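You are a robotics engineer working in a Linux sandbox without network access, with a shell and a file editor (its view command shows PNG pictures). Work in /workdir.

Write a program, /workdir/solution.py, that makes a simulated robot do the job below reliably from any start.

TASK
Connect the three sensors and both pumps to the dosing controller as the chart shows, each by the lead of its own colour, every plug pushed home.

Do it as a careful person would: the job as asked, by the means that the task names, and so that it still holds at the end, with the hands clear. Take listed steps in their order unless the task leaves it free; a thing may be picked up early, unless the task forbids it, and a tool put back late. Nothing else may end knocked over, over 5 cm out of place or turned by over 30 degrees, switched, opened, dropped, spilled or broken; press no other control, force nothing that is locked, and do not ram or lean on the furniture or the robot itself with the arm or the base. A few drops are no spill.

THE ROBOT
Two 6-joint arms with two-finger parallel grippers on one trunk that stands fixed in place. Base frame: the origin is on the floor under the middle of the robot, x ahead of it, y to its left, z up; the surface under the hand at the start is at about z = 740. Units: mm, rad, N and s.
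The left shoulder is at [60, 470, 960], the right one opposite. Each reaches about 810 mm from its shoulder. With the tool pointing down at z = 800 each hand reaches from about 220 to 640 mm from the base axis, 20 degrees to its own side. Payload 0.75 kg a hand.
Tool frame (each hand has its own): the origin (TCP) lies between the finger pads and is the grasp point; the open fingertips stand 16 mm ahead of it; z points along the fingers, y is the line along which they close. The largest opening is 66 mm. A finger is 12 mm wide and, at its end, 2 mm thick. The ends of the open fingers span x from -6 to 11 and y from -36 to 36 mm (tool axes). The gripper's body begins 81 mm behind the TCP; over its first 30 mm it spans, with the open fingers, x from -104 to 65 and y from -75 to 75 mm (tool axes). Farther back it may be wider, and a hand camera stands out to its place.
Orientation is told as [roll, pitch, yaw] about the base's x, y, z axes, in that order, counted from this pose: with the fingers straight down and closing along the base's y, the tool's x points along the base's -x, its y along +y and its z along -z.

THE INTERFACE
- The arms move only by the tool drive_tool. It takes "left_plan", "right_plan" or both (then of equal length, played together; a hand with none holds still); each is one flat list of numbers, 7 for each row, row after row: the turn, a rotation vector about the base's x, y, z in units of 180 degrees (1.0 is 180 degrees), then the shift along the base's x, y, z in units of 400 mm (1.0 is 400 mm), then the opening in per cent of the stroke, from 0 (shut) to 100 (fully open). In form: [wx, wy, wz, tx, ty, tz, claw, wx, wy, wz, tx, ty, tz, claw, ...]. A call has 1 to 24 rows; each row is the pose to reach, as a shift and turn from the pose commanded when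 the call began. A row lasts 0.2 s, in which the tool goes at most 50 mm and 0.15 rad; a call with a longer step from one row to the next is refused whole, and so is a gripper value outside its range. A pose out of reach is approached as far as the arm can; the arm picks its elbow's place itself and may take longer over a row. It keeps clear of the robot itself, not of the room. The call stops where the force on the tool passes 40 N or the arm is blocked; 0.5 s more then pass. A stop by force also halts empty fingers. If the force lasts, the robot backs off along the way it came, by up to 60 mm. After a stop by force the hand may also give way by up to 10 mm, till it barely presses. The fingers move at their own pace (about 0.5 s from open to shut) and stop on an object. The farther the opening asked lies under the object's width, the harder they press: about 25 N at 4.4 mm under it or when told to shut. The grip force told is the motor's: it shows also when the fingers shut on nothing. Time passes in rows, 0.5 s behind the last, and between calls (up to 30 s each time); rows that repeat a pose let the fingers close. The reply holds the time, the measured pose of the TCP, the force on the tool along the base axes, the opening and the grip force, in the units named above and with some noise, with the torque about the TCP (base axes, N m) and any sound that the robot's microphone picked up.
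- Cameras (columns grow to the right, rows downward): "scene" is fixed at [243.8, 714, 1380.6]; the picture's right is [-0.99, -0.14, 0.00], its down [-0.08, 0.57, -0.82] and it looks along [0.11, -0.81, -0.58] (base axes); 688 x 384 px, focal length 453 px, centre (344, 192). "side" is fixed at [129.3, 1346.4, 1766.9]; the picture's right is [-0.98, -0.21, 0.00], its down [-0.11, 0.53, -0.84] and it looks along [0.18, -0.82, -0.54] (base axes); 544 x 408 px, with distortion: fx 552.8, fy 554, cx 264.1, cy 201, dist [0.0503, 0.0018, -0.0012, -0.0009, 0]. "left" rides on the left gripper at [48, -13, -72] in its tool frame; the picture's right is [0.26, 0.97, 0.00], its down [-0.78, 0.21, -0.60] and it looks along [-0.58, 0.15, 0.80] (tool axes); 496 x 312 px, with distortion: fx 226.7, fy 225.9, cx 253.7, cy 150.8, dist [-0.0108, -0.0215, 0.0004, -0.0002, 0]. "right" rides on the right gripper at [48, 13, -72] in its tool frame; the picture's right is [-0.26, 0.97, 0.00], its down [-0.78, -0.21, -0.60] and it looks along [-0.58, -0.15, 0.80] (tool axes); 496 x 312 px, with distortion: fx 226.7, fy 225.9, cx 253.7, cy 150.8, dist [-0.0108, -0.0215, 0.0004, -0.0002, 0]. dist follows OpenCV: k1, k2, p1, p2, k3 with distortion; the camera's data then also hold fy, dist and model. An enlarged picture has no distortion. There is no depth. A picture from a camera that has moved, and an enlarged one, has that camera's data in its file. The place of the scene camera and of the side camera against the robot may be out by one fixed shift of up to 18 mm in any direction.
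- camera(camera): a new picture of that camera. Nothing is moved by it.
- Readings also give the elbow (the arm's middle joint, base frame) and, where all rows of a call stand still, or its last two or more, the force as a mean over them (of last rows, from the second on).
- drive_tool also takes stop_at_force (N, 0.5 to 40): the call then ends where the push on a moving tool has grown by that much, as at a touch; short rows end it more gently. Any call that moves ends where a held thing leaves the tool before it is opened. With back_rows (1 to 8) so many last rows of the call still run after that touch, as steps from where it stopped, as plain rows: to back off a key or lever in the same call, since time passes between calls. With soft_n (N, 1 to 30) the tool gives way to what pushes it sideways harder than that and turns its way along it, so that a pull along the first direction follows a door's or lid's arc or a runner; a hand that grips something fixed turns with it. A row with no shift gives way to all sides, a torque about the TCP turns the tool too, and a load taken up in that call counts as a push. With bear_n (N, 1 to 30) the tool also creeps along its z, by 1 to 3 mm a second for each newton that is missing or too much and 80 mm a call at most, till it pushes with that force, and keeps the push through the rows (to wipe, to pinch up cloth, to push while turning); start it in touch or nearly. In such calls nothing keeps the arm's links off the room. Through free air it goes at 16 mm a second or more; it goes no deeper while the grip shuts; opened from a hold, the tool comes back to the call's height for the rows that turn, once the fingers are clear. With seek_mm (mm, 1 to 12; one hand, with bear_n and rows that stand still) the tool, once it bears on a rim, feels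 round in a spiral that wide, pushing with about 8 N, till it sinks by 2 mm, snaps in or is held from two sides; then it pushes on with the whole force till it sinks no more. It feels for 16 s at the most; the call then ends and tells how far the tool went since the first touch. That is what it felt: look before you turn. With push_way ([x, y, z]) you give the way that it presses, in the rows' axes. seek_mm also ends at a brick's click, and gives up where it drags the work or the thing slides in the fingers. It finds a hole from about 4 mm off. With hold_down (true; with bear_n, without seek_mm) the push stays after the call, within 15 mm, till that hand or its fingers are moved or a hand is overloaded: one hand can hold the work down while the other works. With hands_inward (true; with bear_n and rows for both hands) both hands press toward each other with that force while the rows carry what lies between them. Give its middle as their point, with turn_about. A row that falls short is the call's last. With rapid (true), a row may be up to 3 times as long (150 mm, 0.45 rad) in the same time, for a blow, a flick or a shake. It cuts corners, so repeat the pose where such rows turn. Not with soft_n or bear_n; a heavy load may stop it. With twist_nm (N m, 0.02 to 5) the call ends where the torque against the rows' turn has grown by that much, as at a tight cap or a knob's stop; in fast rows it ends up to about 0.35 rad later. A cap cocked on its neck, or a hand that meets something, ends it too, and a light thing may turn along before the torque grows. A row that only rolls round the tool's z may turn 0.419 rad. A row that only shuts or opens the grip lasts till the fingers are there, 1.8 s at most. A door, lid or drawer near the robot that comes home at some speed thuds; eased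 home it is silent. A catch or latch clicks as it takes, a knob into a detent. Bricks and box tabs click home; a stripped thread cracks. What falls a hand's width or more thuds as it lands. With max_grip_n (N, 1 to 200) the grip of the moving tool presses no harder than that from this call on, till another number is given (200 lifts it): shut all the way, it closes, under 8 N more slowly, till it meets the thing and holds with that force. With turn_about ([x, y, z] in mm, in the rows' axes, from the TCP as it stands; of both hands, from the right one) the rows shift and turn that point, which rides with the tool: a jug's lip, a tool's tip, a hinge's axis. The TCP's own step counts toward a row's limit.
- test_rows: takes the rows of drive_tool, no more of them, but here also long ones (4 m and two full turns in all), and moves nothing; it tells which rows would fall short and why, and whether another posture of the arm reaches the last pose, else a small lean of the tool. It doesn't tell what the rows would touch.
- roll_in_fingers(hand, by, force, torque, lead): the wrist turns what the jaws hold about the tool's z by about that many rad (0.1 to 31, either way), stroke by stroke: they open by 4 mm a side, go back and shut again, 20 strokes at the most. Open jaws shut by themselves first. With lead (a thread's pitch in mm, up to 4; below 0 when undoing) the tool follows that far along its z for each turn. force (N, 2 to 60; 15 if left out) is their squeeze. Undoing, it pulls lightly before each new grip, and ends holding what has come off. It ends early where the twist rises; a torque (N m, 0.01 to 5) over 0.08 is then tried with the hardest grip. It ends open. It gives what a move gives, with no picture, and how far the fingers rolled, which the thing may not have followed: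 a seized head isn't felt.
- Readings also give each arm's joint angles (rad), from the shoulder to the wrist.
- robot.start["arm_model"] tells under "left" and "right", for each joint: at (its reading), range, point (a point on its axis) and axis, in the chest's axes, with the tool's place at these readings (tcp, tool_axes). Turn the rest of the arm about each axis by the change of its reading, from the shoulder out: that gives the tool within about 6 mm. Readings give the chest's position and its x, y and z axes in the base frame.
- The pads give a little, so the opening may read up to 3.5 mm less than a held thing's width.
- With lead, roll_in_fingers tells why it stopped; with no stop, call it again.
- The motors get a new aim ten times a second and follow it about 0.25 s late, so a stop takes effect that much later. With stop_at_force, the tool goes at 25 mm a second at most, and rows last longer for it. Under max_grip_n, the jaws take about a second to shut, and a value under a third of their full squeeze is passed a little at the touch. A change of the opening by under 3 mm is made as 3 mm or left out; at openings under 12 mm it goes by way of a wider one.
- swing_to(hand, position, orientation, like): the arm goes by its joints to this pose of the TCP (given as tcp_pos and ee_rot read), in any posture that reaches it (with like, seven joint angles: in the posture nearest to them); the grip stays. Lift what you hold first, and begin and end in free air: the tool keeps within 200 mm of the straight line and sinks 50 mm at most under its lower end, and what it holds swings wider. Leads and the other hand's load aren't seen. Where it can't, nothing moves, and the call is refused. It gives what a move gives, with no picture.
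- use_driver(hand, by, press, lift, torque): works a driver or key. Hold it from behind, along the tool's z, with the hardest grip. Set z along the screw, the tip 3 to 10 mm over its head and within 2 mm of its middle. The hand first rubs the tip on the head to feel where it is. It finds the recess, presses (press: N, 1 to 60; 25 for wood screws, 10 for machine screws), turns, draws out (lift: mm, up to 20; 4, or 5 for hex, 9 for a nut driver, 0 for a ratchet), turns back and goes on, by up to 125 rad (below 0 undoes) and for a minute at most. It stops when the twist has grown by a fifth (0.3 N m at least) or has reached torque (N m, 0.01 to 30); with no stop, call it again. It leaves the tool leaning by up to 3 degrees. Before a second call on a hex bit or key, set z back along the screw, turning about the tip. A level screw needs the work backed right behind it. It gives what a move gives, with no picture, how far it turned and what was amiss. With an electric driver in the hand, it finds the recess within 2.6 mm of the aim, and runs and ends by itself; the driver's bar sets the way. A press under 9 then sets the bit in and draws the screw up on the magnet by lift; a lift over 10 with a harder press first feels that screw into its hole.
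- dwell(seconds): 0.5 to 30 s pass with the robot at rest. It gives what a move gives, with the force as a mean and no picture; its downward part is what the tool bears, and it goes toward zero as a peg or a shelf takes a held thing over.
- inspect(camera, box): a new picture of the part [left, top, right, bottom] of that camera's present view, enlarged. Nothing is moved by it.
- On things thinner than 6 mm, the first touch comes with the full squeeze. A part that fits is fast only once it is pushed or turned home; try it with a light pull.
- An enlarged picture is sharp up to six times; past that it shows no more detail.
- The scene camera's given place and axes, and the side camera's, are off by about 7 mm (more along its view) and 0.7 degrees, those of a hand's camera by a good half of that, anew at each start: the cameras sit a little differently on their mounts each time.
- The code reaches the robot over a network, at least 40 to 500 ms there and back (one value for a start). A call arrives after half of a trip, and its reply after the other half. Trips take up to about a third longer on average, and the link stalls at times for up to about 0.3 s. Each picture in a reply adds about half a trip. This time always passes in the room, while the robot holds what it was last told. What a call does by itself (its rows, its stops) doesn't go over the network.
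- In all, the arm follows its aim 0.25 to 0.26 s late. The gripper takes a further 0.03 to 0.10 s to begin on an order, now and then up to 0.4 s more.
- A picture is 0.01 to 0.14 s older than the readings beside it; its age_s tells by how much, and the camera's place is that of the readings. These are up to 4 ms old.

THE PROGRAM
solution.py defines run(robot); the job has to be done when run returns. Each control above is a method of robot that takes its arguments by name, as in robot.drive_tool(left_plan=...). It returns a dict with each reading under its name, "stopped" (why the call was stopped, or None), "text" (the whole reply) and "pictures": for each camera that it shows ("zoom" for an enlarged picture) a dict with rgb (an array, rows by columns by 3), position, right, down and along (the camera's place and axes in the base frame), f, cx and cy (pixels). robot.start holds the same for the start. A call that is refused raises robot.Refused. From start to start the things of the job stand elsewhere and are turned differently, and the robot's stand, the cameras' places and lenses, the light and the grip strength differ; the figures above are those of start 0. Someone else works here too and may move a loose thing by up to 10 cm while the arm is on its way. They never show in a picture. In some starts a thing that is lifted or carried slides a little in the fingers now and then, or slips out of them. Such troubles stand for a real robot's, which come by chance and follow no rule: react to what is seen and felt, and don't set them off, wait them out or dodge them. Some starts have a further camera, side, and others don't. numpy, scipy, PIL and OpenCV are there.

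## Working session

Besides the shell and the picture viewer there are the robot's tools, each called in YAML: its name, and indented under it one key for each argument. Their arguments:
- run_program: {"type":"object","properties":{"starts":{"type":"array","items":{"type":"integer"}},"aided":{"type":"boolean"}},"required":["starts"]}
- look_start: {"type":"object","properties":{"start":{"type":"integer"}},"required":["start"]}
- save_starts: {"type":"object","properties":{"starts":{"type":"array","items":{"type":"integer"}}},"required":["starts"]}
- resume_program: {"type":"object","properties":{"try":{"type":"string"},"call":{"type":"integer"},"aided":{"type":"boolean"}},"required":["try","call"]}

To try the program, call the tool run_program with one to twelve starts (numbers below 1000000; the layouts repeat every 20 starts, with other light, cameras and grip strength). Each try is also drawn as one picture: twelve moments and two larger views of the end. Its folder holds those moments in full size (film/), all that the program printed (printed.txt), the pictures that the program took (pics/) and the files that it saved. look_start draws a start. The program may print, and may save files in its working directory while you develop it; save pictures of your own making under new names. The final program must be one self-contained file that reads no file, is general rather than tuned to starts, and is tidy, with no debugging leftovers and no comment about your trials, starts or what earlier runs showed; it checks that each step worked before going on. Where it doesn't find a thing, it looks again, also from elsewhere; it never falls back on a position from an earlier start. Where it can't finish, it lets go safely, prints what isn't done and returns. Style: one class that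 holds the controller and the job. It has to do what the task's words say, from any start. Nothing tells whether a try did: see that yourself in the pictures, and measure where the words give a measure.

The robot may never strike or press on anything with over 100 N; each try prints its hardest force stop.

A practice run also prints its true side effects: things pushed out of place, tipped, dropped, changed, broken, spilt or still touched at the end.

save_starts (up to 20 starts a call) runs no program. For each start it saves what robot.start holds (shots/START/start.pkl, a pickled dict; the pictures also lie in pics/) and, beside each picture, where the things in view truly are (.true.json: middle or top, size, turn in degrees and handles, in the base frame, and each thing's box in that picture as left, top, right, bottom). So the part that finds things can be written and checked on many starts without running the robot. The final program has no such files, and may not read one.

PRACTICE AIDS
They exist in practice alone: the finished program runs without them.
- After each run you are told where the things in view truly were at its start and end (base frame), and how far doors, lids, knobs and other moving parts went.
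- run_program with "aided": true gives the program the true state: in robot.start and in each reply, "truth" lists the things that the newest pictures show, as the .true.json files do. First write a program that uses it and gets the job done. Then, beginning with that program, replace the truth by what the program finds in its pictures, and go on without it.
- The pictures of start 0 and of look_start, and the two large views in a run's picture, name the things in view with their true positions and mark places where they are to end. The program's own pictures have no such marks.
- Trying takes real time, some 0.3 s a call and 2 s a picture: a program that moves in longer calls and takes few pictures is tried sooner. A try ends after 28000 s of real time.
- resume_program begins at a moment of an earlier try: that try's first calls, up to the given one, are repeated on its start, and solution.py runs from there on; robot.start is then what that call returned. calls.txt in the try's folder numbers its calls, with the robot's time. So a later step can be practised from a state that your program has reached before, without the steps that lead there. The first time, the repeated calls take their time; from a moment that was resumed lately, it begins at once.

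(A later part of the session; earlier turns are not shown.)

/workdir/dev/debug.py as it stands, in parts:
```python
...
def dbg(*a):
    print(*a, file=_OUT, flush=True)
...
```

run_program:
  starts: [13,1,6,16]

```text
start 13: the program ran to its end; ended at 754 s after 491 calls; force stops 0; side effects: none; picture: runs/014_start13/film.png
truly, at the start (base frame, mm): blue lead middle [217.0, 21.0, 744.0]; blue plug middle [185.0, -118.0, 747.0], turned 48.0 degrees; blue plug middle [225.0, -114.0, 747.0], turned -49.0 degrees; yellow lead middle [249.0, 47.0, 743.0]; yellow plug middle [302.0, -79.0, 747.0], turned -56.0 degrees; yellow plug middle [338.0, -63.0, 747.0], turned 90.0 degrees; green lead middle [442.0, 146.0, 743.0]; green plug middle [390.0, 23.0, 747.0], turned -128.0 degrees; green plug middle [426.0, 5.0, 747.0], turned 83.0 degrees; purple lead middle [355.0, -374.0, 744.0]; purple plug middle [292.0, -253.0, 747.0], turned -69.0 degrees; purple plug middle [328.0, -238.0, 747.0], turned 154.0 degrees; red lead middle [363.0, -259.0, 744.0]; red plug middle [398.0, -125.0, 747.0], turned -4.0 degrees; red plug middle [435.0, -142.0, 747.0], turned -108.0 degrees
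truly, at the end (base frame, mm): blue lead middle [397.0, 97.0, 777.0]; blue plug middle [468.0, 0.0, 785.0], turned -90.0 degrees; blue plug middle [468.0, 225.0, 785.0], turned -91.0 degrees; yellow lead middle [391.0, 86.0, 762.0]; yellow plug middle [468.0, -44.0, 785.0], turned -96.0 degrees; yellow plug middle [468.0, 162.0, 785.0], turned 97.0 degrees; green lead middle [360.0, 48.0, 757.0]; green plug middle [468.0, -89.0, 785.0], turned 88.0 degrees; green plug middle [468.0, 99.0, 785.0], turned 95.0 degrees; purple lead middle [368.0, -275.0, 766.0]; purple plug middle [466.0, -151.0, 785.0], turned -106.0 degrees; purple plug middle [466.0, -310.0, 785.0], turned -89.0 degrees; red lead middle [371.0, -296.0, 767.0]; red plug middle [466.0, -200.0, 784.0], turned -1.0 degrees; red plug middle [466.0, -404.0, 785.0], turned 22.0 degrees
connect: the fingers hold 15.1 mm, not a plug
connect: the plug is no longer where it was
connect: the plug is no longer where it was
connect: the plug is no longer where it was
connect: the plug is no longer where it was
connect: the plug is no longer where it was
connect: the plug is no longer where it was
all ten plugs are home

start 1: the program ran to its end; ended at 1018 s after 776 calls; force stops 10, the hardest at 40 N; side effects: none; picture: runs/014_start1/film.png
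truly, at the start (base frame, mm): blue lead middle [354.0, 343.0, 743.0]; blue plug middle [305.0, 212.0, 747.0], turned -129.0 degrees; blue plug middle [344.0, 204.0, 747.0], turned -100.0 degrees; yellow lead middle [459.0, 349.0, 743.0]; yellow plug middle [392.0, 227.0, 747.0], turned -96.0 degrees; yellow plug middle [429.0, 213.0, 747.0], turned -82.0 degrees; green lead middle [561.0, 267.0, 779.0]; green plug middle [499.0, 163.0, 747.0], turned 172.0 degrees; green plug middle [532.0, 140.0, 747.0], turned 122.0 degrees; purple lead middle [350.0, -136.0, 744.0]; purple plug middle [368.0, -1.0, 747.0], turned 17.0 degrees; purple plug middle [407.0, -10.0, 747.0], turned -120.0 degrees; red lead middle [396.0, -31.0, 743.0]; red plug middle [420.0, 105.0, 747.0], turned 69.0 degrees; red plug middle [457.0, 90.0, 747.0], turned -105.0 degrees
truly, at the end (base frame, mm): blue lead middle [522.0, 341.0, 772.0]; blue plug middle [568.0, 200.0, 785.0], turned -108.0 degrees; blue plug middle [568.0, 425.0, 785.0], turned -90.0 degrees; yellow lead middle [448.0, 252.0, 767.0]; yellow plug middle [568.0, 155.0, 785.0], turned 91.0 degrees; yellow plug middle [568.0, 362.0, 785.0], turned 90.0 degrees; green lead middle [440.0, 218.0, 761.0]; green plug middle [568.0, 110.0, 785.0], turned 91.0 degrees; green plug middle [568.0, 299.0, 785.0], turned 90.0 degrees; purple lead middle [439.0, -51.0, 760.0]; purple plug middle [566.0, 49.0, 785.0], turned -88.0 degrees; purple plug middle [566.0, -110.0, 785.0], turned 88.0 degrees; red lead middle [525.0, -131.0, 759.0]; red plug middle [565.0, 1.0, 785.0], turned -90.0 degrees; red plug middle [565.0, -205.0, 785.0], turned -156.0 degrees
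connect: the fingers hold 15.2 mm, not a plug
connect: the fingers hold 15.4 mm, not a plug
connect: the plug is no longer where it was
connect: the fingers hold 15.4 mm, not a plug
connect: the fingers hold 15.4 mm, not a plug
connect: the plug is no longer where it was
connect: the plug is no longer where it was
connect: the plug is no longer where it was
connect: the plug does not go in
connect: something is in the way of the fingers
connect: the plug is no longer where it was
connect: the plug does not go in
connect: the plug is no longer where it was
connect: the plug does not go in
all ten plugs are home

start 6: the program ran to its end; ended at 562 s after 447 calls; force stops 0; side effects: none; picture: runs/014_start6/film.png
truly, at the start (base frame, mm): blue lead middle [441.0, 344.0, 743.0]; blue plug middle [412.0, 207.0, 747.0], turned -120.0 degrees; blue plug middle [452.0, 205.0, 747.0], turned -82.0 degrees; yellow lead middle [289.0, 238.0, 743.0]; yellow plug middle [318.0, 101.0, 747.0], turned -55.0 degrees; yellow plug middle [356.0, 115.0, 747.0], turned -40.0 degrees; green lead middle [469.0, 188.0, 743.0]; green plug middle [450.0, 56.0, 747.0], turned -117.0 degrees; green plug middle [489.0, 47.0, 747.0], turned 23.0 degrees; purple lead middle [268.0, -187.0, 743.0]; purple plug middle [335.0, -69.0, 747.0], turned -123.0 degrees; purple plug middle [367.0, -91.0, 747.0], turned 52.0 degrees; red lead middle [313.0, -99.0, 744.0]; red plug middle [362.0, 25.0, 747.0], turned -86.0 degrees; red plug middle [401.0, 11.0, 747.0], turned 61.0 degrees
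truly, at the end (base frame, mm): blue lead middle [408.0, 255.0, 762.0]; blue plug middle [518.0, 150.0, 785.0], turned 108.0 degrees; blue plug middle [518.0, 375.0, 785.0], turned -90.0 degrees; yellow lead middle [392.0, 212.0, 764.0]; yellow plug middle [518.0, 105.0, 785.0], turned -147.0 degrees; yellow plug middle [517.0, 312.0, 785.0], turned -89.0 degrees; green lead middle [418.0, 197.0, 761.0]; green plug middle [518.0, 60.0, 785.0], turned 92.0 degrees; green plug middle [518.0, 249.0, 785.0], turned 91.0 degrees; purple lead middle [387.0, -81.0, 763.0]; purple plug middle [516.0, 0.0, 785.0], turned 94.0 degrees; purple plug middle [516.0, -160.0, 786.0], turned -164.0 degrees; red lead middle [411.0, -160.0, 768.0]; red plug middle [516.0, -50.0, 785.0], turned 92.0 degrees; red plug middle [516.0, -255.0, 785.0], turned -135.0 degrees
connect: the plug is no longer where it was
connect: the plug is no longer where it was
connect: the fingers hold 15.6 mm, not a plug
connect: the fingers hold 15.5 mm, not a plug
tug: the cord can't be gripped
connect: the fingers hold 15.0 mm, not a plug
all ten plugs are home

start 16: the program ran to its end; ended at 501 s after 354 calls; force stops 0; side effects: none; picture: runs/014_start16/film.png
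truly, at the start (base frame, mm): blue lead middle [294.0, 245.0, 743.0]; blue plug middle [204.0, 138.0, 747.0], turned -148.0 degrees; blue plug middle [238.0, 117.0, 747.0], turned -119.0 degrees; yellow lead middle [369.0, 136.0, 743.0]; yellow plug middle [356.0, -2.0, 747.0], turned 101.0 degrees; yellow plug middle [396.0, 1.0, 747.0], turned 92.0 degrees; green lead middle [411.0, 275.0, 743.0]; green plug middle [383.0, 144.0, 747.0], turned 82.0 degrees; green plug middle [422.0, 133.0, 747.0], turned 93.0 degrees; purple lead middle [235.0, -115.0, 743.0]; purple plug middle [256.0, 21.0, 747.0], turned -50.0 degrees; purple plug middle [294.0, 9.0, 747.0], turned -41.0 degrees; red lead middle [367.0, -286.0, 743.0]; red plug middle [407.0, -155.0, 747.0], turned -118.0 degrees; red plug middle [443.0, -172.0, 747.0], turned -125.0 degrees
truly, at the end (base frame, mm): blue lead middle [346.0, 211.0, 762.0]; blue plug middle [468.0, 100.0, 785.0], turned 92.0 degrees; blue plug middle [468.0, 325.0, 785.0], turned -89.0 degrees; yellow lead middle [344.0, 167.0, 758.0]; yellow plug middle [468.0, 55.0, 785.0], turned -19.0 degrees; yellow plug middle [468.0, 262.0, 785.0], turned 34.0 degrees; green lead middle [351.0, 140.0, 763.0]; green plug middle [468.0, 10.0, 785.0], turned 90.0 degrees; green plug middle [468.0, 199.0, 785.0], turned 36.0 degrees; purple lead middle [337.0, -132.0, 763.0]; purple plug middle [466.0, -50.0, 785.0], turned -163.0 degrees; purple plug middle [466.0, -210.0, 785.0], turned -138.0 degrees; red lead middle [341.0, -202.0, 762.0]; red plug middle [466.0, -100.0, 785.0], turned -149.0 degrees; red plug middle [466.0, -305.0, 785.0], turned -92.0 degrees
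all ten plugs are home
```

```bash
cd /workdir; cat > dev/sum.py <<'E'
import sys,glob,re
for d in sorted(glob.glob(f'/workdir/runs/{sys.argv[1]}*')):
    print('=====',d.split('/')[-1]); out=[]; presses=0
    for l in open(d+'/dbg.txt'):
        l=l.rstrip()
        if l.startswith('   press'): presses+=1
        m=re.match(r'PLAN c(\d+) t(\S+) (\w+) (\w+) (\w+)\((.*?),(.*?),(\S+) h(\S+) q(\S+) c(\S+)\) (.*)',l)
        if m: out.append(f"\nc{m[1]} {m[3]} {m[4][0]} ({m[6]},{m[7]} h{m[9]} c{m[11][:-1]}) "+m[12].replace('lean ','l').replace(' tilt ',' t').replace(' cost ',' $')); presses=0
        elif l.startswith('  PUSH'): out.append(f" P{presses}{'+' if 'True' in l else '-'}"); presses=0
        elif l.startswith(' HOME'): w=l.split(); out.append(f" {w[2] if chk else 'gap'}={w[3]}" if (chk:=any('CHECK' in o for o in out[-30:])) or 1 else '')
        elif l.startswith('CHECK'): out.append('\n'+l)
        elif l.startswith(('XX',' LAY',' TUG',' AGAIN','  tug')): out.append(' ['+l.strip()[:110]+']')
        elif l.startswith('  !!') and 'snap' not in l[:40] or 'stopped' in l and l.startswith('  !!'): out.append(' [!'+('40N' if '40 N' in l else l[4:110])+']')
        elif l.startswith(('END','Trace','  File','mount left False','mount right False')) or 'Error' in l: out.append('\n'+l)
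    print(''.join(out))
E
python3 dev/sum.py 014
```

```text
===== 014_start1

c33 red r (458,96 h72 c0.0) l-24 t32 $6.8 [XX c41 t50.8 pick: the fingers hold 15.2 mm, not a plug]
c46 grc l (499,170 h-124 c0.0) l16 t22 $2.9 P9+ gap=-0.4
c78 grd l (540,143 h-94 c0.0) l24 t12 $6.6 [XX c86 t114.0 pick: the fingers hold 15.4 mm, not a plug]
c90 yed l (430,217 h-108 c0.2) l0 t22 $0.0 P8+ gap=-0.1
c121 yec l (388,231 h-108 c0.0) l0 t22 $0.4 P9+ gap=-0.2
c152 grd l (538,248 h-25 c0.0) l8 t22 $0.8 P9+ gap=-0.1
c184 blc l (303,216 h-103 c0.0) l0 t22 $0.3 P8+ gap=-0.2
c215 pud r (409,-4 h71 c0.2) l0 t22 $0.9 P8+ gap=-0.6
c247 bld l (342,207 h-96 c0.4) l0 t22 $1.2 [XX c249 t320.5 close_look: the plug is no longer where it was]
c254 rec l (422,111 h72 c0.0) l-8 t22 $4.0 [!40N] P7- [!40N] [!40N] P8+ gap=0.4
c300 puc l (369,5 h72 c0.0) l-16 t22 $5.8 [!40N] P9+ gap=-0.1
c336 red r (460,98 h77 c0.0) l-24 t32 $8.8 [XX c344 t452.6 pick: the fingers hold 15.4 mm, not a plug]
c348 red r (461,97 h79 c0.0) l-24 t32 $10.7 [XX c358 t470.6 pick: the fingers hold 15.4 mm, not a plug]
c363 bld l (343,207 h-95 c0.4) l0 t32 $2.5 [LAY c373 bld]
c380 bld l (469,427 h-109 c0.0) l0 t32 $1.7 [XX c382 t511.6 close_look: the plug is no longer where it was]
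c384 bld l (468,428 h-109 c0.0) l0 t12 $1.9 [XX c386 t516.2 close_look: the plug is no longer where it was]
c390 bld l (468,427 h-109 c0.0) l0 t22 $2.4 [XX c392 t523.2 close_look: the plug is no longer where it was]
c394 bld l (468,427 h-109 c0.0) l0 t32 $3.7 [!40N] P8- [!40N] P8- P9- P10- [!40N] P9- [XX c481 t625.9 insert: the plug does not go in] [LAY c482 bld]
c493 red l (460,100 h83 c0.0) l-8 t12 $11.8 [TUG c493 re(460,100,746 h83 q1.00 c0.0*)] [tug left [450.5  45.5 755.9] to [360.5  15.5 755.9] length 56]
c511 red r (379,77 h102 c0.0) l-8 t22 $2.4 P6+ gap=-0.2
c543 bld l (420,428 h36 c0.5) l0 t12 $2.8 [XX c550 t744.4 pick: something is in the way of the fingers]
c554 bld l (425,426 h41 c0.8) l0 t22 $4.3 [XX c556 t752.8 close_look: the plug is no longer where it was]
c558 bld l (425,426 h41 c0.8) l0 t12 $4.7 P1- P5- P5- P5- [XX c614 t822.3 insert: the plug does not go in] [LAY c615 bld]
c622 bld l (482,428 h24 c0.4) l8 t32 $5.8 [XX c624 t839.2 close_look: the plug is no longer where it was]
c626 bld l (482,427 h24 c0.4) l8 t22 $6.6 [!40N] P9- P11- P9- [!40N] P9- [!40N] P9- [XX c716 t941.4 insert: the plug does not go in] [LAY c717 bld]
c726 bld l (474,472 h-62 c0.0) l0 t32 $7.7 P6+ gap=0.6
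CHECK c755 t993.0 bld=-0.1 yed=0.2 grd=-0.1 blc=-0.0 yec=-0.0 grc=-0.3 puc=0.2 rec=0.6 pud=-0.5 red=-0.2
END plugged 10 setbacks {'red': 3.5, 'green': 1, 'blue': 10} calls 777 t 1017.5 wall 2032 cpu 44
===== 014_start13

c35 rec r (397,-123 h68 c0.0) l0 t22 $0.6 P7+ gap=-0.8
c64 red r (429,-142 h70 c0.0) l-24 t12 $5.9 [XX c71 t100.6 pick: the fingers hold 15.1 mm, not a plug]
c76 yec r (294,-76 h-59 c0.0) l0 t22 $0.5 P9+ gap=-0.6
c108 pud r (319,-240 h120 c0.0) l0 t22 $0.5 P8+ gap=-0.7
c139 puc r (286,-253 h103 c0.0) l0 t22 $0.3 P8+ gap=-0.5
c171 yed l (341,-66 h-95 c0.0) l0 t22 $0.7 P8+ gap=-0.0
c201 grd l (421,10 h-115 c0.0) l24 t12 $6.8 P8+ gap=-0.2
c231 bld l (224,-107 h-124 c0.0) l0 t32 $1.4 P7+ gap=0.8
c263 red r (431,-141 h71 c0.0) l-32 t12 $12.9 [XX c266 t396.5 close_look: the plug is no longer where it was]
c270 red r (431,-141 h71 c0.8) l-24 t12 $12.0 [! c280 t416.7 ['heard: pop']] P8+ gap=-0.3
c304 blc N (171,-75 h-114 c0.0) None [TUG c304 bl(171,-75,746 h-114 q0.73 c0.0*)] [tug right [228.9  28.5 754.5] to [348.9  28.5 754.5] length 120]
c322 blc r (249,-48 h-154 c0.0) l0 t22 $0.9 P9+ gap=-0.5
c357 grc l (386,30 h-113 c0.1) l16 t32 $8.3 P8+ gap=-0.1
CHECK c385 t592.3 bld=0.0 yed=0.1 grd=-0.0 blc=-0.4 yec=-0.1 grc=-0.3 puc=inf rec=-0.4 pud=-0.4 red=-0.3
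c408 puc r (434,-178 h59 c0.0) l-16 t22 $6.2 [XX c410 t625.6 close_look: the plug is no longer where it was]
c414 puc r (433,-176 h51 c0.0) l-24 t32 $7.9 [XX c416 t636.3 close_look: the plug is no longer where it was]
c418 puc r (433,-176 h51 c0.0) l-24 t32 $9.9 [XX c420 t645.8 close_look: the plug is no longer where it was]
c422 puc r (432,-176 h52 c0.0) l-24 t32 $12.0 [XX c424 t655.1 close_look: the plug is no longer where it was]
c426 puc r (432,-176 h52 c0.0) l-24 t32 $13.9 [XX c428 t664.4 close_look: the plug is no longer where it was]
c430 puc r (432,-176 h52 c0.0) l-24 t32 $15.8 P6+ puc=-0.1
CHECK c457 t706.8 red=-0.3 pud=-0.3 rec=2.3 [AGAIN c463 rec 2.3] P3+ puc=-0.3 grc=-0.2 yec=-0.1 blc=-0.2 grd=0.2 yed=0.4 bld=0.1
END plugged 10 setbacks {'red': 2, 'blue': 0.5, 'purple': 5} calls 492 t 753.5 wall 1377 cpu 31
===== 014_start16

c33 rec r (400,-154 h65 c0.0) l0 t22 $0.9 P7+ gap=-0.6
c62 red r (441,-169 h30 c0.0) l-8 t22 $1.2 P6+ gap=-0.6
c91 yed l (394,3 h-86 c0.0) l0 t22 $0.4 P7+ gap=-0.5
c120 yec l (356,3 h-97 c0.0) l0 t22 $0.4 P8+ gap=-0.5
c150 grc l (384,146 h-105 c0.0) l8 t22 $1.2 P9+ gap=-0.4
c181 grd l (426,132 h-105 c0.0) l24 t22 $7.7 P8+ gap=-0.3
c212 bld l (239,119 h-115 c0.0) l0 t22 $0.5 P7+ gap=-0.1
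c243 pud r (292,10 h71 c0.0) l0 t22 $0.4 P7+ gap=-0.6
c272 puc r (254,20 h75 c0.0) l16 t22 $2.2 P8+ gap=-0.8
c304 blc l (217,155 h-108 c0.0) l-8 t22 $1.8 P8+ gap=-0.3
CHECK c333 t472.9 bld=-0.1 yed=-0.2 grd=-0.3 blc=-0.2 yec=-0.4 grc=-0.3 puc=-0.6 rec=-0.4 pud=-0.3 red=-0.6
END plugged 10 setbacks {} calls 355 t 501.0 wall 922 cpu 21
===== 014_start6

c33 red r (405,12 h60 c0.0) l0 t22 $0.3 P7+ gap=-0.6
c63 rec r (367,28 h60 c0.0) l0 t22 $1.0 P6+ gap=-0.6
c95 grc l (457,60 h-103 c0.0) l16 t22 $2.4 P9+ gap=-0.1
c127 bld l (457,208 h-93 c0.1) l8 t22 $0.9 P6+ gap=0.1
c156 blc l (418,216 h-93 c0.0) l0 t22 $0.3 [XX c158 t196.2 close_look: the plug is no longer where it was]
c162 yed l (361,119 h-69 c0.0) l-8 t22 $0.8 P7+ gap=-0.3
c192 yec l (323,104 h-71 c0.0) l-8 t22 $0.9 P8+ gap=0.2
c224 blc l (418,216 h-93 c0.0) l0 t32 $1.0 [XX c226 t281.7 close_look: the plug is no longer where it was]
c230 pud r (373,-92 h54 c0.0) l8 t22 $1.6 P8+ gap=-0.6
c261 puc r (340,-65 h55 c0.0) l0 t22 $3.0 P7+ gap=-0.3
c291 grd l (502,278 h-105 c0.0) l24 t-12 $18.7 [XX c299 t375.2 pick: the fingers hold 15.6 mm, not a plug]
c303 grd l (507,279 h-103 c0.0) l32 t-12 $22.4 [XX c311 t389.7 pick: the fingers hold 15.5 mm, not a plug]
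c315 blc l (418,216 h-92 c0.0) l0 t12 $1.9 [LAY c325 blc]
c334 grd l (508,278 h-103 c0.0) l32 t-12 $24.4 [TUG c334 gr(508,278,746 h-103 q0.84 c0.0*)] [XX c336 t425.0 tug: the cord can't be gripped]
c338 blc l (413,147 h-44 c1.4) l0 t12 $1.9 P7+ gap=-0.3
c369 grd l (508,278 h-103 c0.0) l32 t-12 $24.4 [XX c377 t473.6 pick: the fingers hold 15.0 mm, not a plug]
c381 grd l (510,278 h-102 c0.0) l32 t-12 $26.3 [LAY c391 grd]
c399 grd l (377,317 h86 c0.1) l0 t22 $0.3 P7+ gap=0.4
CHECK c426 t537.7 bld=0.0 yed=0.5 grd=-0.1 blc=-0.2 yec=0.2 grc=-0.1 puc=-0.5 rec=-0.2 pud=-0.4 red=-0.1
END plugged 10 setbacks {'blue': 2, 'green': 4.5} calls 448 t 562.4 wall 1206 cpu 31
```

```bash
cd /workdir && ls && ls runs | tail -20 && wc -l src/*.py dev/debug.py && cat src/a_head.py
```

```text
__pycache__
dev
pics
runs
shots
solution.py
src
src_v1
start0
003_start0
004_start0
005_start0
005_start1
005_start11
005_start13
005_start6
006_start0
007_start0
008_start0
009_start0
010_start0
010_start11
011_start11
012_start11
013_start11
014_start1
014_start13
014_start16
014_start6
  507 src/a_head.py
  296 src/b_core.py
  646 src/c_job.py
   93 dev/debug.py
 1542 total
"""Connects the three sensors and both pumps to the dosing controller.

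The hand cameras are the only eyes.  The row of coloured socket rings serves to find the
devices and to calibrate each arm; plugs are found, on the table and between the fingers, by
fitting their outline.  Poses are 4 x 4 matrices in the base frame; units are mm, rad and N.
"""
import itertools
from collections import Counter
from types import SimpleNamespace as Record

import cv2
import numpy as np

DEG = np.pi / 180
X, Y, Z = np.eye(3)
TABLE = 740.0

# The leads, by the chart: hue, the device that each one serves, and the length of its pins.
HUE = {"blue": 222, "yellow": 46, "green": 139, "purple": 269, "red": 3}
DEVICE = {"blue": "pH sensor", "yellow": "REDOX sensor", "green": "TEMP sensor",
          "purple": "ENZYME pump", "red": "ACID pump"}
PIN = {"blue": 14.0, "yellow": 14.0, "green": 14.0, "purple": 10.0, "red": 10.0}

# The sockets in the frame of their row (x into the devices, y to the left along the row).
SOCKETS = {("blue", "device"): 315.0, ("yellow", "device"): 252.0, ("green", "device"): 189.0,
           ("blue", "controller"): 90.0, ("yellow", "controller"): 45.0,
           ("green", "controller"): 0.0, ("purple", "controller"): -60.0,
           ("red", "controller"): -110.0, ("purple", "device"): -220.0, ("red", "device"): -315.0}
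SOCKET_HEIGHT = 45.0
DEVICE_TOP, ROW_HALF_LENGTH = 80.0, 375.0
CHART_BEHIND, CHART_TOP = 100.0, 230.0
RING_RADIUS, RING_OUTER = 10.2, 12.3

# A plug in its own frame (x toward the pin, origin in the middle of its square body).
HALF_LENGTH, HALF_WIDTH, ROUNDING, BOOT = 14.0, 6.97, 2.95, 10.2
CORD_LENGTH = 460.0
GAP_ALLOWED = 0.9

# The hand in the tool frame.
FINGERS_DOWN = np.diag([-1.0, 1.0, -1.0, 1.0])
STROKE = 66.0
TIP_CORNER = (8.6, 15.5)
WRIST, FULL_STRETCH = 200.0, 603.0
JOINTS = [0, 1, 3, 4, 5, 6]
SIDE = {"left": 1, "right": -1}

# The robot's stand and the feet of its arms, and the distance that the robot keeps from them.
STAND_FRONT, STAND_TOP, KEEP_OFF = 170.0, 820.0, 9.0
FOOT, FOOT_RADIUS, FOOT_TOP = (60.0, 470.0), 100.0, 884.0


# ---------------------------------------------------------------- geometry

def rotation(vector):
    return cv2.Rodrigues(np.asarray(vector, float).reshape(3, 1))[0]


def rotation_vector(matrix):
    skew = np.array([matrix[2, 1] - matrix[1, 2], matrix[0, 2] - matrix[2, 0],
                     matrix[1, 0] - matrix[0, 1]]) / 2
    sine = np.linalg.norm(skew)
    return skew * np.arctan2(sine, (np.trace(matrix) - 1) / 2) / max(sine, 1e-12)


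def pose(position=(0, 0, 0), roll=0.0, pitch=0.0, yaw=0.0):
    result = np.eye(4)
    result[:3, :3] = rotation(Z * yaw) @ rotation(Y * pitch) @ rotation(X * roll)
    result[:3, 3] = position
    return result


def inverse(frame):
    return np.linalg.inv(frame)


def carried(frame, points):
    return np.asarray(points, float) @ frame[:3, :3].T + frame[:3, 3]


def nudged(frame, change):
    """The frame shifted, and turned about its own origin, by six numbers in the outer axes."""
    result = frame.copy()
    result[:3, 3] += change[:3]
    result[:3, :3] = rotation(change[3:]) @ frame[:3, :3]
    return result


def change_between(start, end):
    return np.r_[end[:3, 3] - start[:3, 3], rotation_vector(end[:3, :3] @ start[:3, :3].T)]


def raised(frame, height):
    return pose(Z * height) @ frame


def heading(frame):
    return np.arctan2(frame[1, 0], frame[0, 0])


def wrapped(angle):
    return (angle + np.pi) % (2 * np.pi) - np.pi


def angle_about(axis, start, end):
    return np.arctan2(np.linalg.det([axis, start, end]), start @ end - (axis @ start) * (axis @ end))


def grid(xs, ys, zs):
    return np.array(list(itertools.product(xs, ys, zs)), float)


def cheapest(choices):
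    return min(choices, key=lambda choice: choice[0])


def forward(arm, joints):
    """The tool's pose at these joint angles."""
    chain = np.eye(4)
    for axis, point, turn in zip(arm.axes, arm.points, joints - arm.at):
        link = np.eye(4)
        link[:3, :3] = rotation(axis * turn)
        link[:3, 3] = point - link[:3, :3] @ point
        chain = chain @ link
    return chain @ arm.home


def backward(arm, tool):
    """The joint angles for a pose, in the arm's starting posture; None if out of reach."""
    axes, (_, shoulder, elbow, _, wrist, _) = arm.axes, arm.points
    moved = tool @ inverse(arm.home)
    upper, fore, goal = elbow - shoulder, wrist - elbow, carried(moved, wrist) - shoulder
    cosine = (goal @ goal - upper @ upper - fore @ fore) / (2 * np.sqrt((upper @ upper) * (fore @ fore)))
    if abs(cosine) > 1:
        return None
    turns = np.zeros(6)
    turns[0] = angle_about(axes[0], wrist - shoulder, goal)
    bend = angle_about(axes[2], upper, fore)
    turns[2] = np.sign(bend) * np.arccos(cosine) - bend
    swing, fold = rotation(axes[0] * turns[0]), rotation(axes[2] * turns[2])
    turns[1] = angle_about(axes[1], upper + fold @ fore, swing.T @ goal)
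    rest = (swing @ rotation(axes[1] * turns[1]) @ fold).T @ moved[:3, :3]
    aim = rest @ axes[5]
    bend = angle_about(axes[4], axes[3], axes[5])
    turns[4] = np.sign(bend) * np.arccos(np.clip(aim @ axes[3], -1, 1)) - bend
    nod = rotation(axes[4] * turns[4])
    turns[3] = angle_about(axes[3], nod @ axes[5], aim)
    turns[5] = angle_about(axes[5], axes[4], (rotation(axes[3] * turns[3]) @ nod).T @ rest @ axes[4])
    return wrapped(arm.at + turns)


def hand(position=(0, 0, 0), lean=0.0, tilt=0.0, yaw=0.0):
    """A tool pose with the fingers down, tilted forward, leant sideways and turned (degrees)."""
    return pose(position, roll=lean * DEG, yaw=yaw * DEG) @ pose(pitch=-tilt * DEG) @ FINGERS_DOWN


def grip_on_plug(lean, tilt, shift):
    """The tool's pose in a lying plug's frame, with the fingertips just over the table."""
    sine, cosine = np.sin(tilt * DEG), np.cos(tilt * DEG)
    height = 16 * cosine + max(8.6 * sine, -4 * sine) + (11 * abs(np.sin(lean * DEG)) - 6) / np.cos(lean * DEG)
    return pose(roll=lean * DEG) @ hand((shift - 1.5 + 2.5 * cosine - 10 * sine, 0, height), tilt=tilt)


def hand_points(opening):
    """Points on the surface of the hand, each with the distance that it has to keep from things."""
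    fingers = [(x, side * (opening / 2 + np.interp(z, (-81, -45, 15), (34, 26, 2))), z, np.interp(z, (-45, 0), (3, 0)))
               for z in range(15, -76, -9) for side in (1, -1)
               for x in (-5 - 0.22 * (15 - z), 9 + 0.19 * (15 - z))]
    body = np.vstack([grid((-28, 0, 28), np.linspace(-70, 70, 11), (-81, -105)),
                      grid(np.linspace(-104, -48, 5), (-25, 0, 25), (-97, -130)),
                      grid((40, 63), (-15, 15), (-73, -95)),
                      grid((-40, 40), (-40, 40), (-130, -165, -200))])
    return np.vstack([fingers, np.c_[body, np.full(len(body), 5.0)]])


def stand_gap(points):
    """How far points lie from the robot's stand and the feet of its arms."""
    x, y, z = points.T
    return np.minimum(np.maximum(x - STAND_FRONT, z - STAND_TOP),
                      np.maximum(np.hypot(x - FOOT[0], np.abs(y) - FOOT[1]) - FOOT_RADIUS, z - FOOT_TOP))


def jacobian(function, values, step=1e-5):
    """How the pose that the function gives changes with each of the values."""
    here = function(values)
    return np.array([change_between(here, function(values + d)) / step
                     for d in np.eye(len(values)) * step]).T


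# ---------------------------------------------------------------- pictures

def white_of(rgb):
    pixels = rgb.reshape(-1, 3)[::7].astype(float)
    bright = pixels.max(1)
    grey = bright - pixels.min(1) < 0.3 * bright
    return np.median(pixels[grey & (bright >= np.percentile(bright[grey], 55))], 0)


def tint(image, colour):
    """How much of the colour each white-balanced pixel has, and whether it is of that hue."""
    a = image[..., 0] - (image[..., 1] + image[..., 2]) / 2
    b = 0.866 * (image[..., 1] - image[..., 2])
    cosine, sine = np.cos(HUE[colour] * DEG), np.sin(HUE[colour] * DEG)
    amount = a * cosine + b * sine
    return amount, (np.abs(b * cosine - a * sine) < 0.36 * amount) & (amount > 0.05)


def coloured(image, colour, saturation=0.27):
    amount, of_hue = tint(image, colour)
    return of_hue & (amount > saturation * image.max(-1))


def project(view, points):
    local = (np.asarray(points, float) - view.camera[:3, 3]) @ view.camera[:3, :3]
    return view.centre + view.f * local[..., :2] / np.maximum(local[..., 2:], 1.0)


def rays(view, pixels):
    """Directions through the pixels, scaled to unit depth."""
    flat = (np.asarray(pixels, float) - view.centre) / view.f
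    return flat @ view.camera[:3, :2].T + view.camera[:3, 2]


def scale_at(view, point):
    """Pixels to a millimetre."""
    return view.f / max((point - view.camera[:3, 3]) @ view.camera[:3, 2], 1.0)


def in_picture(view, pixels, margin=2):
    size = np.array(view.image.shape[1::-1])
    return np.all((pixels >= margin) & (pixels < size - 1 - margin), axis=-1)


def sampled(image, pixels):
    pixels = np.clip(pixels, -1e4, 1e4).astype(np.float32)
    return cv2.remap(image, pixels[..., 0], pixels[..., 1], cv2.INTER_LINEAR,
                     borderMode=cv2.BORDER_REPLICATE)


def edge_slopes(view, points, normals, pivot):
    """How far points move along their picture normals as they are shifted or turned about a pivot."""
    offsets = points - view.camera[:3, 3]
    depth = (offsets @ view.camera[:3, 2])[:, None]
    across = normals @ view.camera[:3, :2].T
    slope = view.f / depth * (across - (across * offsets).sum(1, keepdims=True) / depth * view.camera[:3, 2])
    return np.c_[slope, np.cross(points - pivot, slope)]


def robust_step(slopes, errors, information, drift, tolerance, noise):
    """The change that best explains the errors, given a prior; far outliers count for little."""
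    step = np.zeros(len(drift))
    for width in np.array([4, 2, 1, 1]) * tolerance:
        weights = 1 / (1 + ((errors - slopes @ step) / width) ** 2) ** 2 / noise ** 2
        total = slopes.T @ (slopes * weights[:, None]) + information
        step = np.linalg.solve(total, slopes.T @ (weights * errors) - information @ drift)
    return step, total


def whole_rings(view):
    """Coloured rings with a dark middle, as (colour, pixel, place judged from the size)."""
    found = []
    for colour in HUE:
        mask = coloured(view.image, colour, 0.25).astype(np.uint8)
        contours, tree = cv2.findContours(mask, cv2.RETR_CCOMP, cv2.CHAIN_APPROX_NONE)
        for index, hole in enumerate(contours):
            if tree[0, index, 3] < 0 or len(hole) < 10:
                continue
            rim = contours[tree[0, index, 3]]
            area = cv2.contourArea(rim)
            pixel, diameters, _ = cv2.fitEllipse(rim)
            if (min(diameters) < 7 or not 0.15 < cv2.contourArea(hole) / area < 0.8
                    or abs(np.pi * diameters[0] * diameters[1] / 4 / area - 1) > 0.06
                    or sampled(view.image, np.array([[pixel]])).mean() > 0.6):
                continue
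            depth = 2 * RING_OUTER * view.f / max(diameters)
            found.append((colour, np.array(pixel), view.camera[:3, 3] + rays(view, pixel) * depth))
    return found


def ring_arcs(view, colour, socket, reach):
    """Where the middle of a ring's band is seen: (points of the ring, picture normals, pixels)."""
    angles = np.linspace(0, 2 * np.pi, 48, endpoint=False)
    spokes = np.c_[0 * angles, np.cos(angles), np.sin(angles)]
    step = 0.125
    radii = RING_RADIUS + np.arange(-reach - 3, reach + 3, step)
    pixels = project(view, carried(socket, spokes[:, None] * radii[None, :, None]))
    profiles = sampled(view.image, pixels)
    amounts, good = tint(profiles, colour)[0], coloured(profiles, colour, 0.2)
    near = np.abs(radii - RING_RADIUS) < reach
    hits = []
    for spoke, amount, usable in zip(spokes, amounts, good & near & in_picture(view, pixels).all(1)[:, None]):
        if not usable.any():
            continue
        peak = np.argmax(amount * usable)
        low = np.nonzero(amount < amount[peak] / 2)[0]
        if not (low < peak).any() or not (low > peak).any():
            continue
        first, last = low[low < peak][-1], low[low > peak][0]
        inner = radii[first] + step * (amount[peak] / 2 - amount[first]) / (amount[first + 1] - amount[first])
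        outer = radii[last] - step * (amount[peak] / 2 - amount[last]) / (amount[last - 1] - amount[last])
        if 2.6 < outer - inner < 4.4 + 2.5 / scale_at(view, socket[:3, 3]):
            hits.append(np.r_[spoke, (inner + outer) / 2])
    if len(hits) < 6:
        return np.zeros((0, 3)), np.zeros((0, 2)), np.zeros((0, 2))
    spokes, radii = np.array(hits)[:, :3], np.array(hits)[:, 3:]
    points = carried(socket, spokes * RING_RADIUS)
    along = project(view, carried(socket, spokes * RING_RADIUS + 0.1 * np.cross(X, spokes))) - project(view, points)
    normals = along[:, ::-1] * [1, -1] / np.linalg.norm(along, axis=1, keepdims=True)
    return points, normals, project(view, carried(socket, spokes * radii))


def plug_parts():
    """Surface points of a plug's convex parts: body, boot and the start of the cord."""
    a, b = np.meshgrid(*[np.linspace(0, np.pi / 2, 6)] * 2)
    corner = np.stack([np.cos(a) * np.cos(b), np.sin(a) * np.cos(b), np.sin(b)], -1).reshape(-1, 3)
    corner = (corner - 1) * ROUNDING + [HALF_LENGTH, HALF_WIDTH, HALF_WIDTH]
    angles = np.linspace(0, 2 * np.pi, 24, endpoint=False)

    def circle(behind, radius):
        return np.c_[0 * angles - HALF_LENGTH - behind, radius * np.cos(angles), radius * np.sin(angles)]

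    return [np.vstack([corner * signs for signs in grid(*[(1, -1)] * 3)]),
            np.vstack([circle(0, 4.45), circle(BOOT, 2.9)]),
            np.vstack([circle(BOOT, 2.0), circle(BOOT + 8, 2.4)])]


PLUG_PARTS = plug_parts()


def plug_outline(view, plug, count=70):
    """Points on the outline of a plug's body and boot, and their outward picture normals."""
    pixels = [project(view, carried(plug, part)).astype(np.float32) for part in PLUG_PARTS]
    hulls = [cv2.convexHull(p, returnPoints=False)[:, 0] for p in pixels]
    polygons = [p[hull] for p, hull in zip(pixels, hulls)]
    step = max(cv2.arcLength(polygons[0], True) / count, 0.05)
    points, normals = [], []
    for part in (0, 1):
        corners = PLUG_PARTS[part][hulls[part]]
        sides = np.roll(polygons[part], -1, 0) - polygons[part]
        lengths = np.linalg.norm(sides, axis=1) + 1e-9
        ends = np.cumsum(lengths)
        marks = np.arange(step / 2, ends[-1], step)
        side = np.searchsorted(ends, marks)
        share = (1 - (ends[side] - marks) / lengths[side])[:, None]
        free = np.array([all(cv2.pointPolygonTest(polygons[other], (float(u), float(v)), True) < -step / 2
                             for other in range(3) if other != part)
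                         for u, v in polygons[part][side] + sides[side] * share], bool)
        points.append((corners[side] * (1 - share) + np.roll(corners, -1, 0)[side] * share)[free])
        normals.append((sides[side, ::-1] * [1, -1] / lengths[side, None])[free])
    return carried(plug, np.vstack(points)), np.vstack(normals)


def colour_edges(view, colour, pixels, normals, reach):
    """How far along each normal the colour ends, and whether such an edge is there."""
    half = 5
    offsets = np.arange(-2 * reach - half - 2, 2 * reach + half + 3) / 2
    profiles = sampled(view.image, pixels[:, None] + normals[:, None] * offsets[None, :, None])
    inside = coloured(profiles, colour)
    ends = (inside[:, :-1] & ~inside[:, 1:])[:, half:-half]
    end = np.where(ends, np.abs(offsets[half:-half - 1]), 1e9).argmin(1)
    rows = np.arange(len(pixels))
    window = profiles[rows[:, None], end[:, None] + np.arange(2 * half + 2)]
    contrast = window[:, 0] - window[:, -1]
    axis = contrast - 0.75 * contrast.mean(1, keepdims=True)
    shares = ((window - window[:, -1:]) * axis[:, None]).sum(2) / np.maximum((contrast * axis).sum(1), 1e-6)[:, None]
    found = offsets[end] + (np.clip(shares, 0, 1).sum(1) - 0.5) / 2
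    valid = (ends[rows, end] & inside[rows, end] & ~inside[rows, end + 2 * half + 1]
             & in_picture(view, pixels + normals * found[:, None]))
    return found, valid


def sharp_edges(view, colour, pixels, normals, reach):
    """How far along each normal the sharpest edge lies, and whether it has the colour inside it."""
    offsets = np.arange(-2 * reach - 3, 2 * reach + 4) / 2
    lines = pixels[:, None] + normals[:, None] * offsets[None, :, None]
    along = (normals[:, ::-1] * [1, -1])[:, None]
    profiles = np.mean([sampled(view.image, lines + along * shift) for shift in (-1, 0, 1)], axis=0)
    levels = np.sqrt(profiles)
    change = np.linalg.norm(levels[:, 4:] - levels[:, :-4], axis=2)
    peak = np.argmax(change[:, 1:-1] * np.exp(-0.5 * (offsets[3:-3] / reach) ** 2), axis=1) + 1
    rows = np.arange(len(pixels))
    before, top, after = (change[rows, peak + shift] for shift in (-1, 0, 1))
    found = offsets[peak + 2] + np.clip((after - before) / np.maximum(4 * top - 2 * (before + after), 1e-6), -1, 1) / 2
    edges = pixels + normals * found[:, None]
    inside = coloured(sampled(view.image, (edges - 4 * normals)[None])[0], colour)
    return found, inside & (top > 0.06) & in_picture(view, edges)


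def fit_plug(view, colour, guess, spread, plug=None):
    """A plug's pose from its outline, and the share of the outline that agrees with it.

    The spread tells how far it may be from the guess, along and about its own axes.
    """
    axes = np.kron(np.eye(2), guess[:3, :3])
    information = axes @ np.diag(np.array(spread, float) ** -2) @ axes.T
    plug = guess if plug is None else plug
    for reach in (5, 3, 2, 1.2, 0.8, 0.6, 0.4):
        scale = scale_at(view, plug[:3, 3])
        if not 0.2 < scale < 25:
            return guess, 0.0
        points, normals = plug_outline(view, plug)
        edges = sharp_edges if reach < 1.5 and scale > 3 else colour_edges
        errors, valid = edges(view, colour, project(view, points), normals, max(2, int(reach * scale + 1)))
        slopes = edge_slopes(view, points, normals, plug[:3, 3])
        tolerance = max(0.5, reach * scale / 4)
        step, _ = robust_step(slopes[valid], errors[valid], information, change_between(guess, plug),
                              tolerance, 2 * tolerance)
        plug = nudged(plug, step)
    return plug, np.mean(valid & (np.abs(errors - slopes @ step) < max(0.8, 0.2 * scale)))


def outline_match(view, mask, plug, shifts, band=1.8):
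    """For each shift of a plug, the share of its outline with colour inside and none outside."""
    points, normals = plug_outline(view, plug, 30)
    pixels = project(view, points[None] + shifts[:, None])
    normals = normals * band * scale_at(view, plug[:3, 3])
    return np.mean(sampled(mask, pixels - normals) * (1 - sampled(mask, pixels + normals)), axis=1)


def lying_plugs(view, colour, wanted):
    """The plugs of a colour that lie on the table at places that `wanted` accepts."""
    mask = coloured(view.image, colour, 0.3)
    thickness = cv2.distanceTransform(mask.astype(np.uint8), cv2.DIST_L2, 5)
    rows, columns = np.nonzero((thickness >= cv2.dilate(thickness, np.ones((5, 5)))) & (thickness > 2))
    directions = rays(view, np.c_[columns, rows])
    depths = (TABLE + 7 - view.camera[2, 3]) / np.minimum(directions[:, 2], -0.05)
    places = view.camera[:3, 3] + directions * depths[:, None]
    radii = (thickness[rows, columns] - 0.5) * depths / view.f
    mask, tried, found = mask.astype(np.float32), [], []
    for index in np.argsort(-radii):
        place = places[index]
        if (not 4.3 < radii[index] < 15 or directions[index, 2] > -0.25 or not wanted(place)
                or any(np.linalg.norm(place - other) < 14 for other in tried)):
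            continue
        tried.append(place)
        guesses = []
        for yaw in np.arange(24) * 15 * DEG:
            shifts = grid((-6, -3, 0, 3, 6), (-2, 0, 2), (0,)) @ rotation(Z * yaw).T
            match = outline_match(view, mask, pose(place, yaw=yaw), shifts)
            guesses.append((match.max(), yaw, place + shifts[match.argmax()]))
        guesses.sort(key=lambda guess: -guess[0])
        opposite = next(g for g in guesses if abs(wrapped(g[1] - guesses[0][1])) > 100 * DEG)
        fits = [fit_plug(view, colour, pose(at, yaw=yaw), (8, 8, 3, 0.08, 0.08, 0.3))
                for match, yaw, at in (guesses[0], opposite) if match > 0.35]
        if fits:
            plug, quality = max(fits, key=lambda fit: fit[1])
            if quality > 0.45 and all(np.linalg.norm(plug[:3, 3] - other.pose[:3, 3]) > 12 for other in found):
                found.append(Record(colour=colour, pose=plug, quality=quality,
                                    scale=scale_at(view, plug[:3, 3])))
    return found


def cord_behind(view, plug):
    """Poses along the cord of a lying plug, 8 mm apart, as far as it can be followed."""
    mask = coloured(view.image, plug.colour).astype(np.float32)
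    place = np.r_[carried(plug.pose, -X * (HALF_LENGTH + BOOT))[:2], TABLE + 3]
    course, turns, trail = heading(plug.pose), np.arange(-45, 46, 5) * DEG, []
    for _ in range(40):
        ways = -np.c_[np.cos(course + turns), np.sin(course + turns), 0 * turns]
        pixels = project(view, place + ways[:, None] * np.arange(2, 17, 2)[:, None])
        cover = (sampled(mask, pixels) * in_picture(view, pixels)).mean(1)
        best = np.argmax(cover - 0.1 * np.abs(turns))
        if cover[best] < 0.35:
            break
        course, place = course + turns[best], place + 8 * ways[best]
        trail.append(pose(place, yaw=course))
    return trail


def cords_in(view):
    """A mask of all that has the colour of a lead."""
    return np.any([coloured(view.image, colour, 0.35) for colour in HUE], axis=0).astype(np.float32)


def room_beside(view, cords, plug):
    """Where the fingers fit best beside a lying plug: (how crowded, shift along it, opening)."""
    own = np.zeros(cords.shape, np.uint8)
    for part in PLUG_PARTS:
        cv2.fillConvexPoly(own, cv2.convexHull(project(view, carried(plug, part)).round().astype(np.int32)), 1)
    own = cv2.dilate(own, np.ones((3, 3)), iterations=int(1 + 0.5 * scale_at(view, plug[:3, 3])))
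    sides = np.arange(7.5, 24, 1.5)
    points = grid(np.arange(-18, 19, 1.5), np.r_[-sides, sides], (-4,))
    taken = sampled(cords * (1 - own), project(view, carried(plug, points))[None])[0]
    choices = []
    for shift, opening in itertools.product((0, -3, -6, 3), (28, 24, 21)):
        swept = (np.clip((9 - np.abs(points[:, 0] - shift)) / 3, 0, 1)
                 * np.clip((opening / 2 + 6 - np.abs(points[:, 1])) / 3, 0, 1))
        choices.append((taken @ swept / 25 + abs(shift) / 30 + (28 - opening) / 50, shift, opening))
    return min(choices)


def fingertip_rays(views):
    """Directions, in the camera's axes, to the corners of both fingertips, which stay dark in all views."""
    dark = np.all([(v.image.max(2) < 0.55) & (np.ptp(v.image, axis=2) < 0.13) for v in views], axis=0)
    dark = cv2.morphologyEx(dark.astype(np.uint8), cv2.MORPH_OPEN,
                            cv2.getStructuringElement(cv2.MORPH_ELLIPSE, (5, 5)))
    labels = cv2.connectedComponents(dark)[1]
    view, corners = views[0], []
    for side, border in ((-1, labels[:, :5]), (1, labels[:, -5:])):
        if not border.any():
            return None
        rows, columns = np.nonzero(labels == np.bincount(border[border > 0]).argmax())
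        x, y, z = (rays(view, np.c_[columns, rows]) @ view.tool[:3, :3]).T
        best = np.argmax(np.arctan2(x, z) - 0.5 * side * y / np.hypot(x, z))
        corners.append(np.array([x[best], y[best], z[best]]))
    return corners
```

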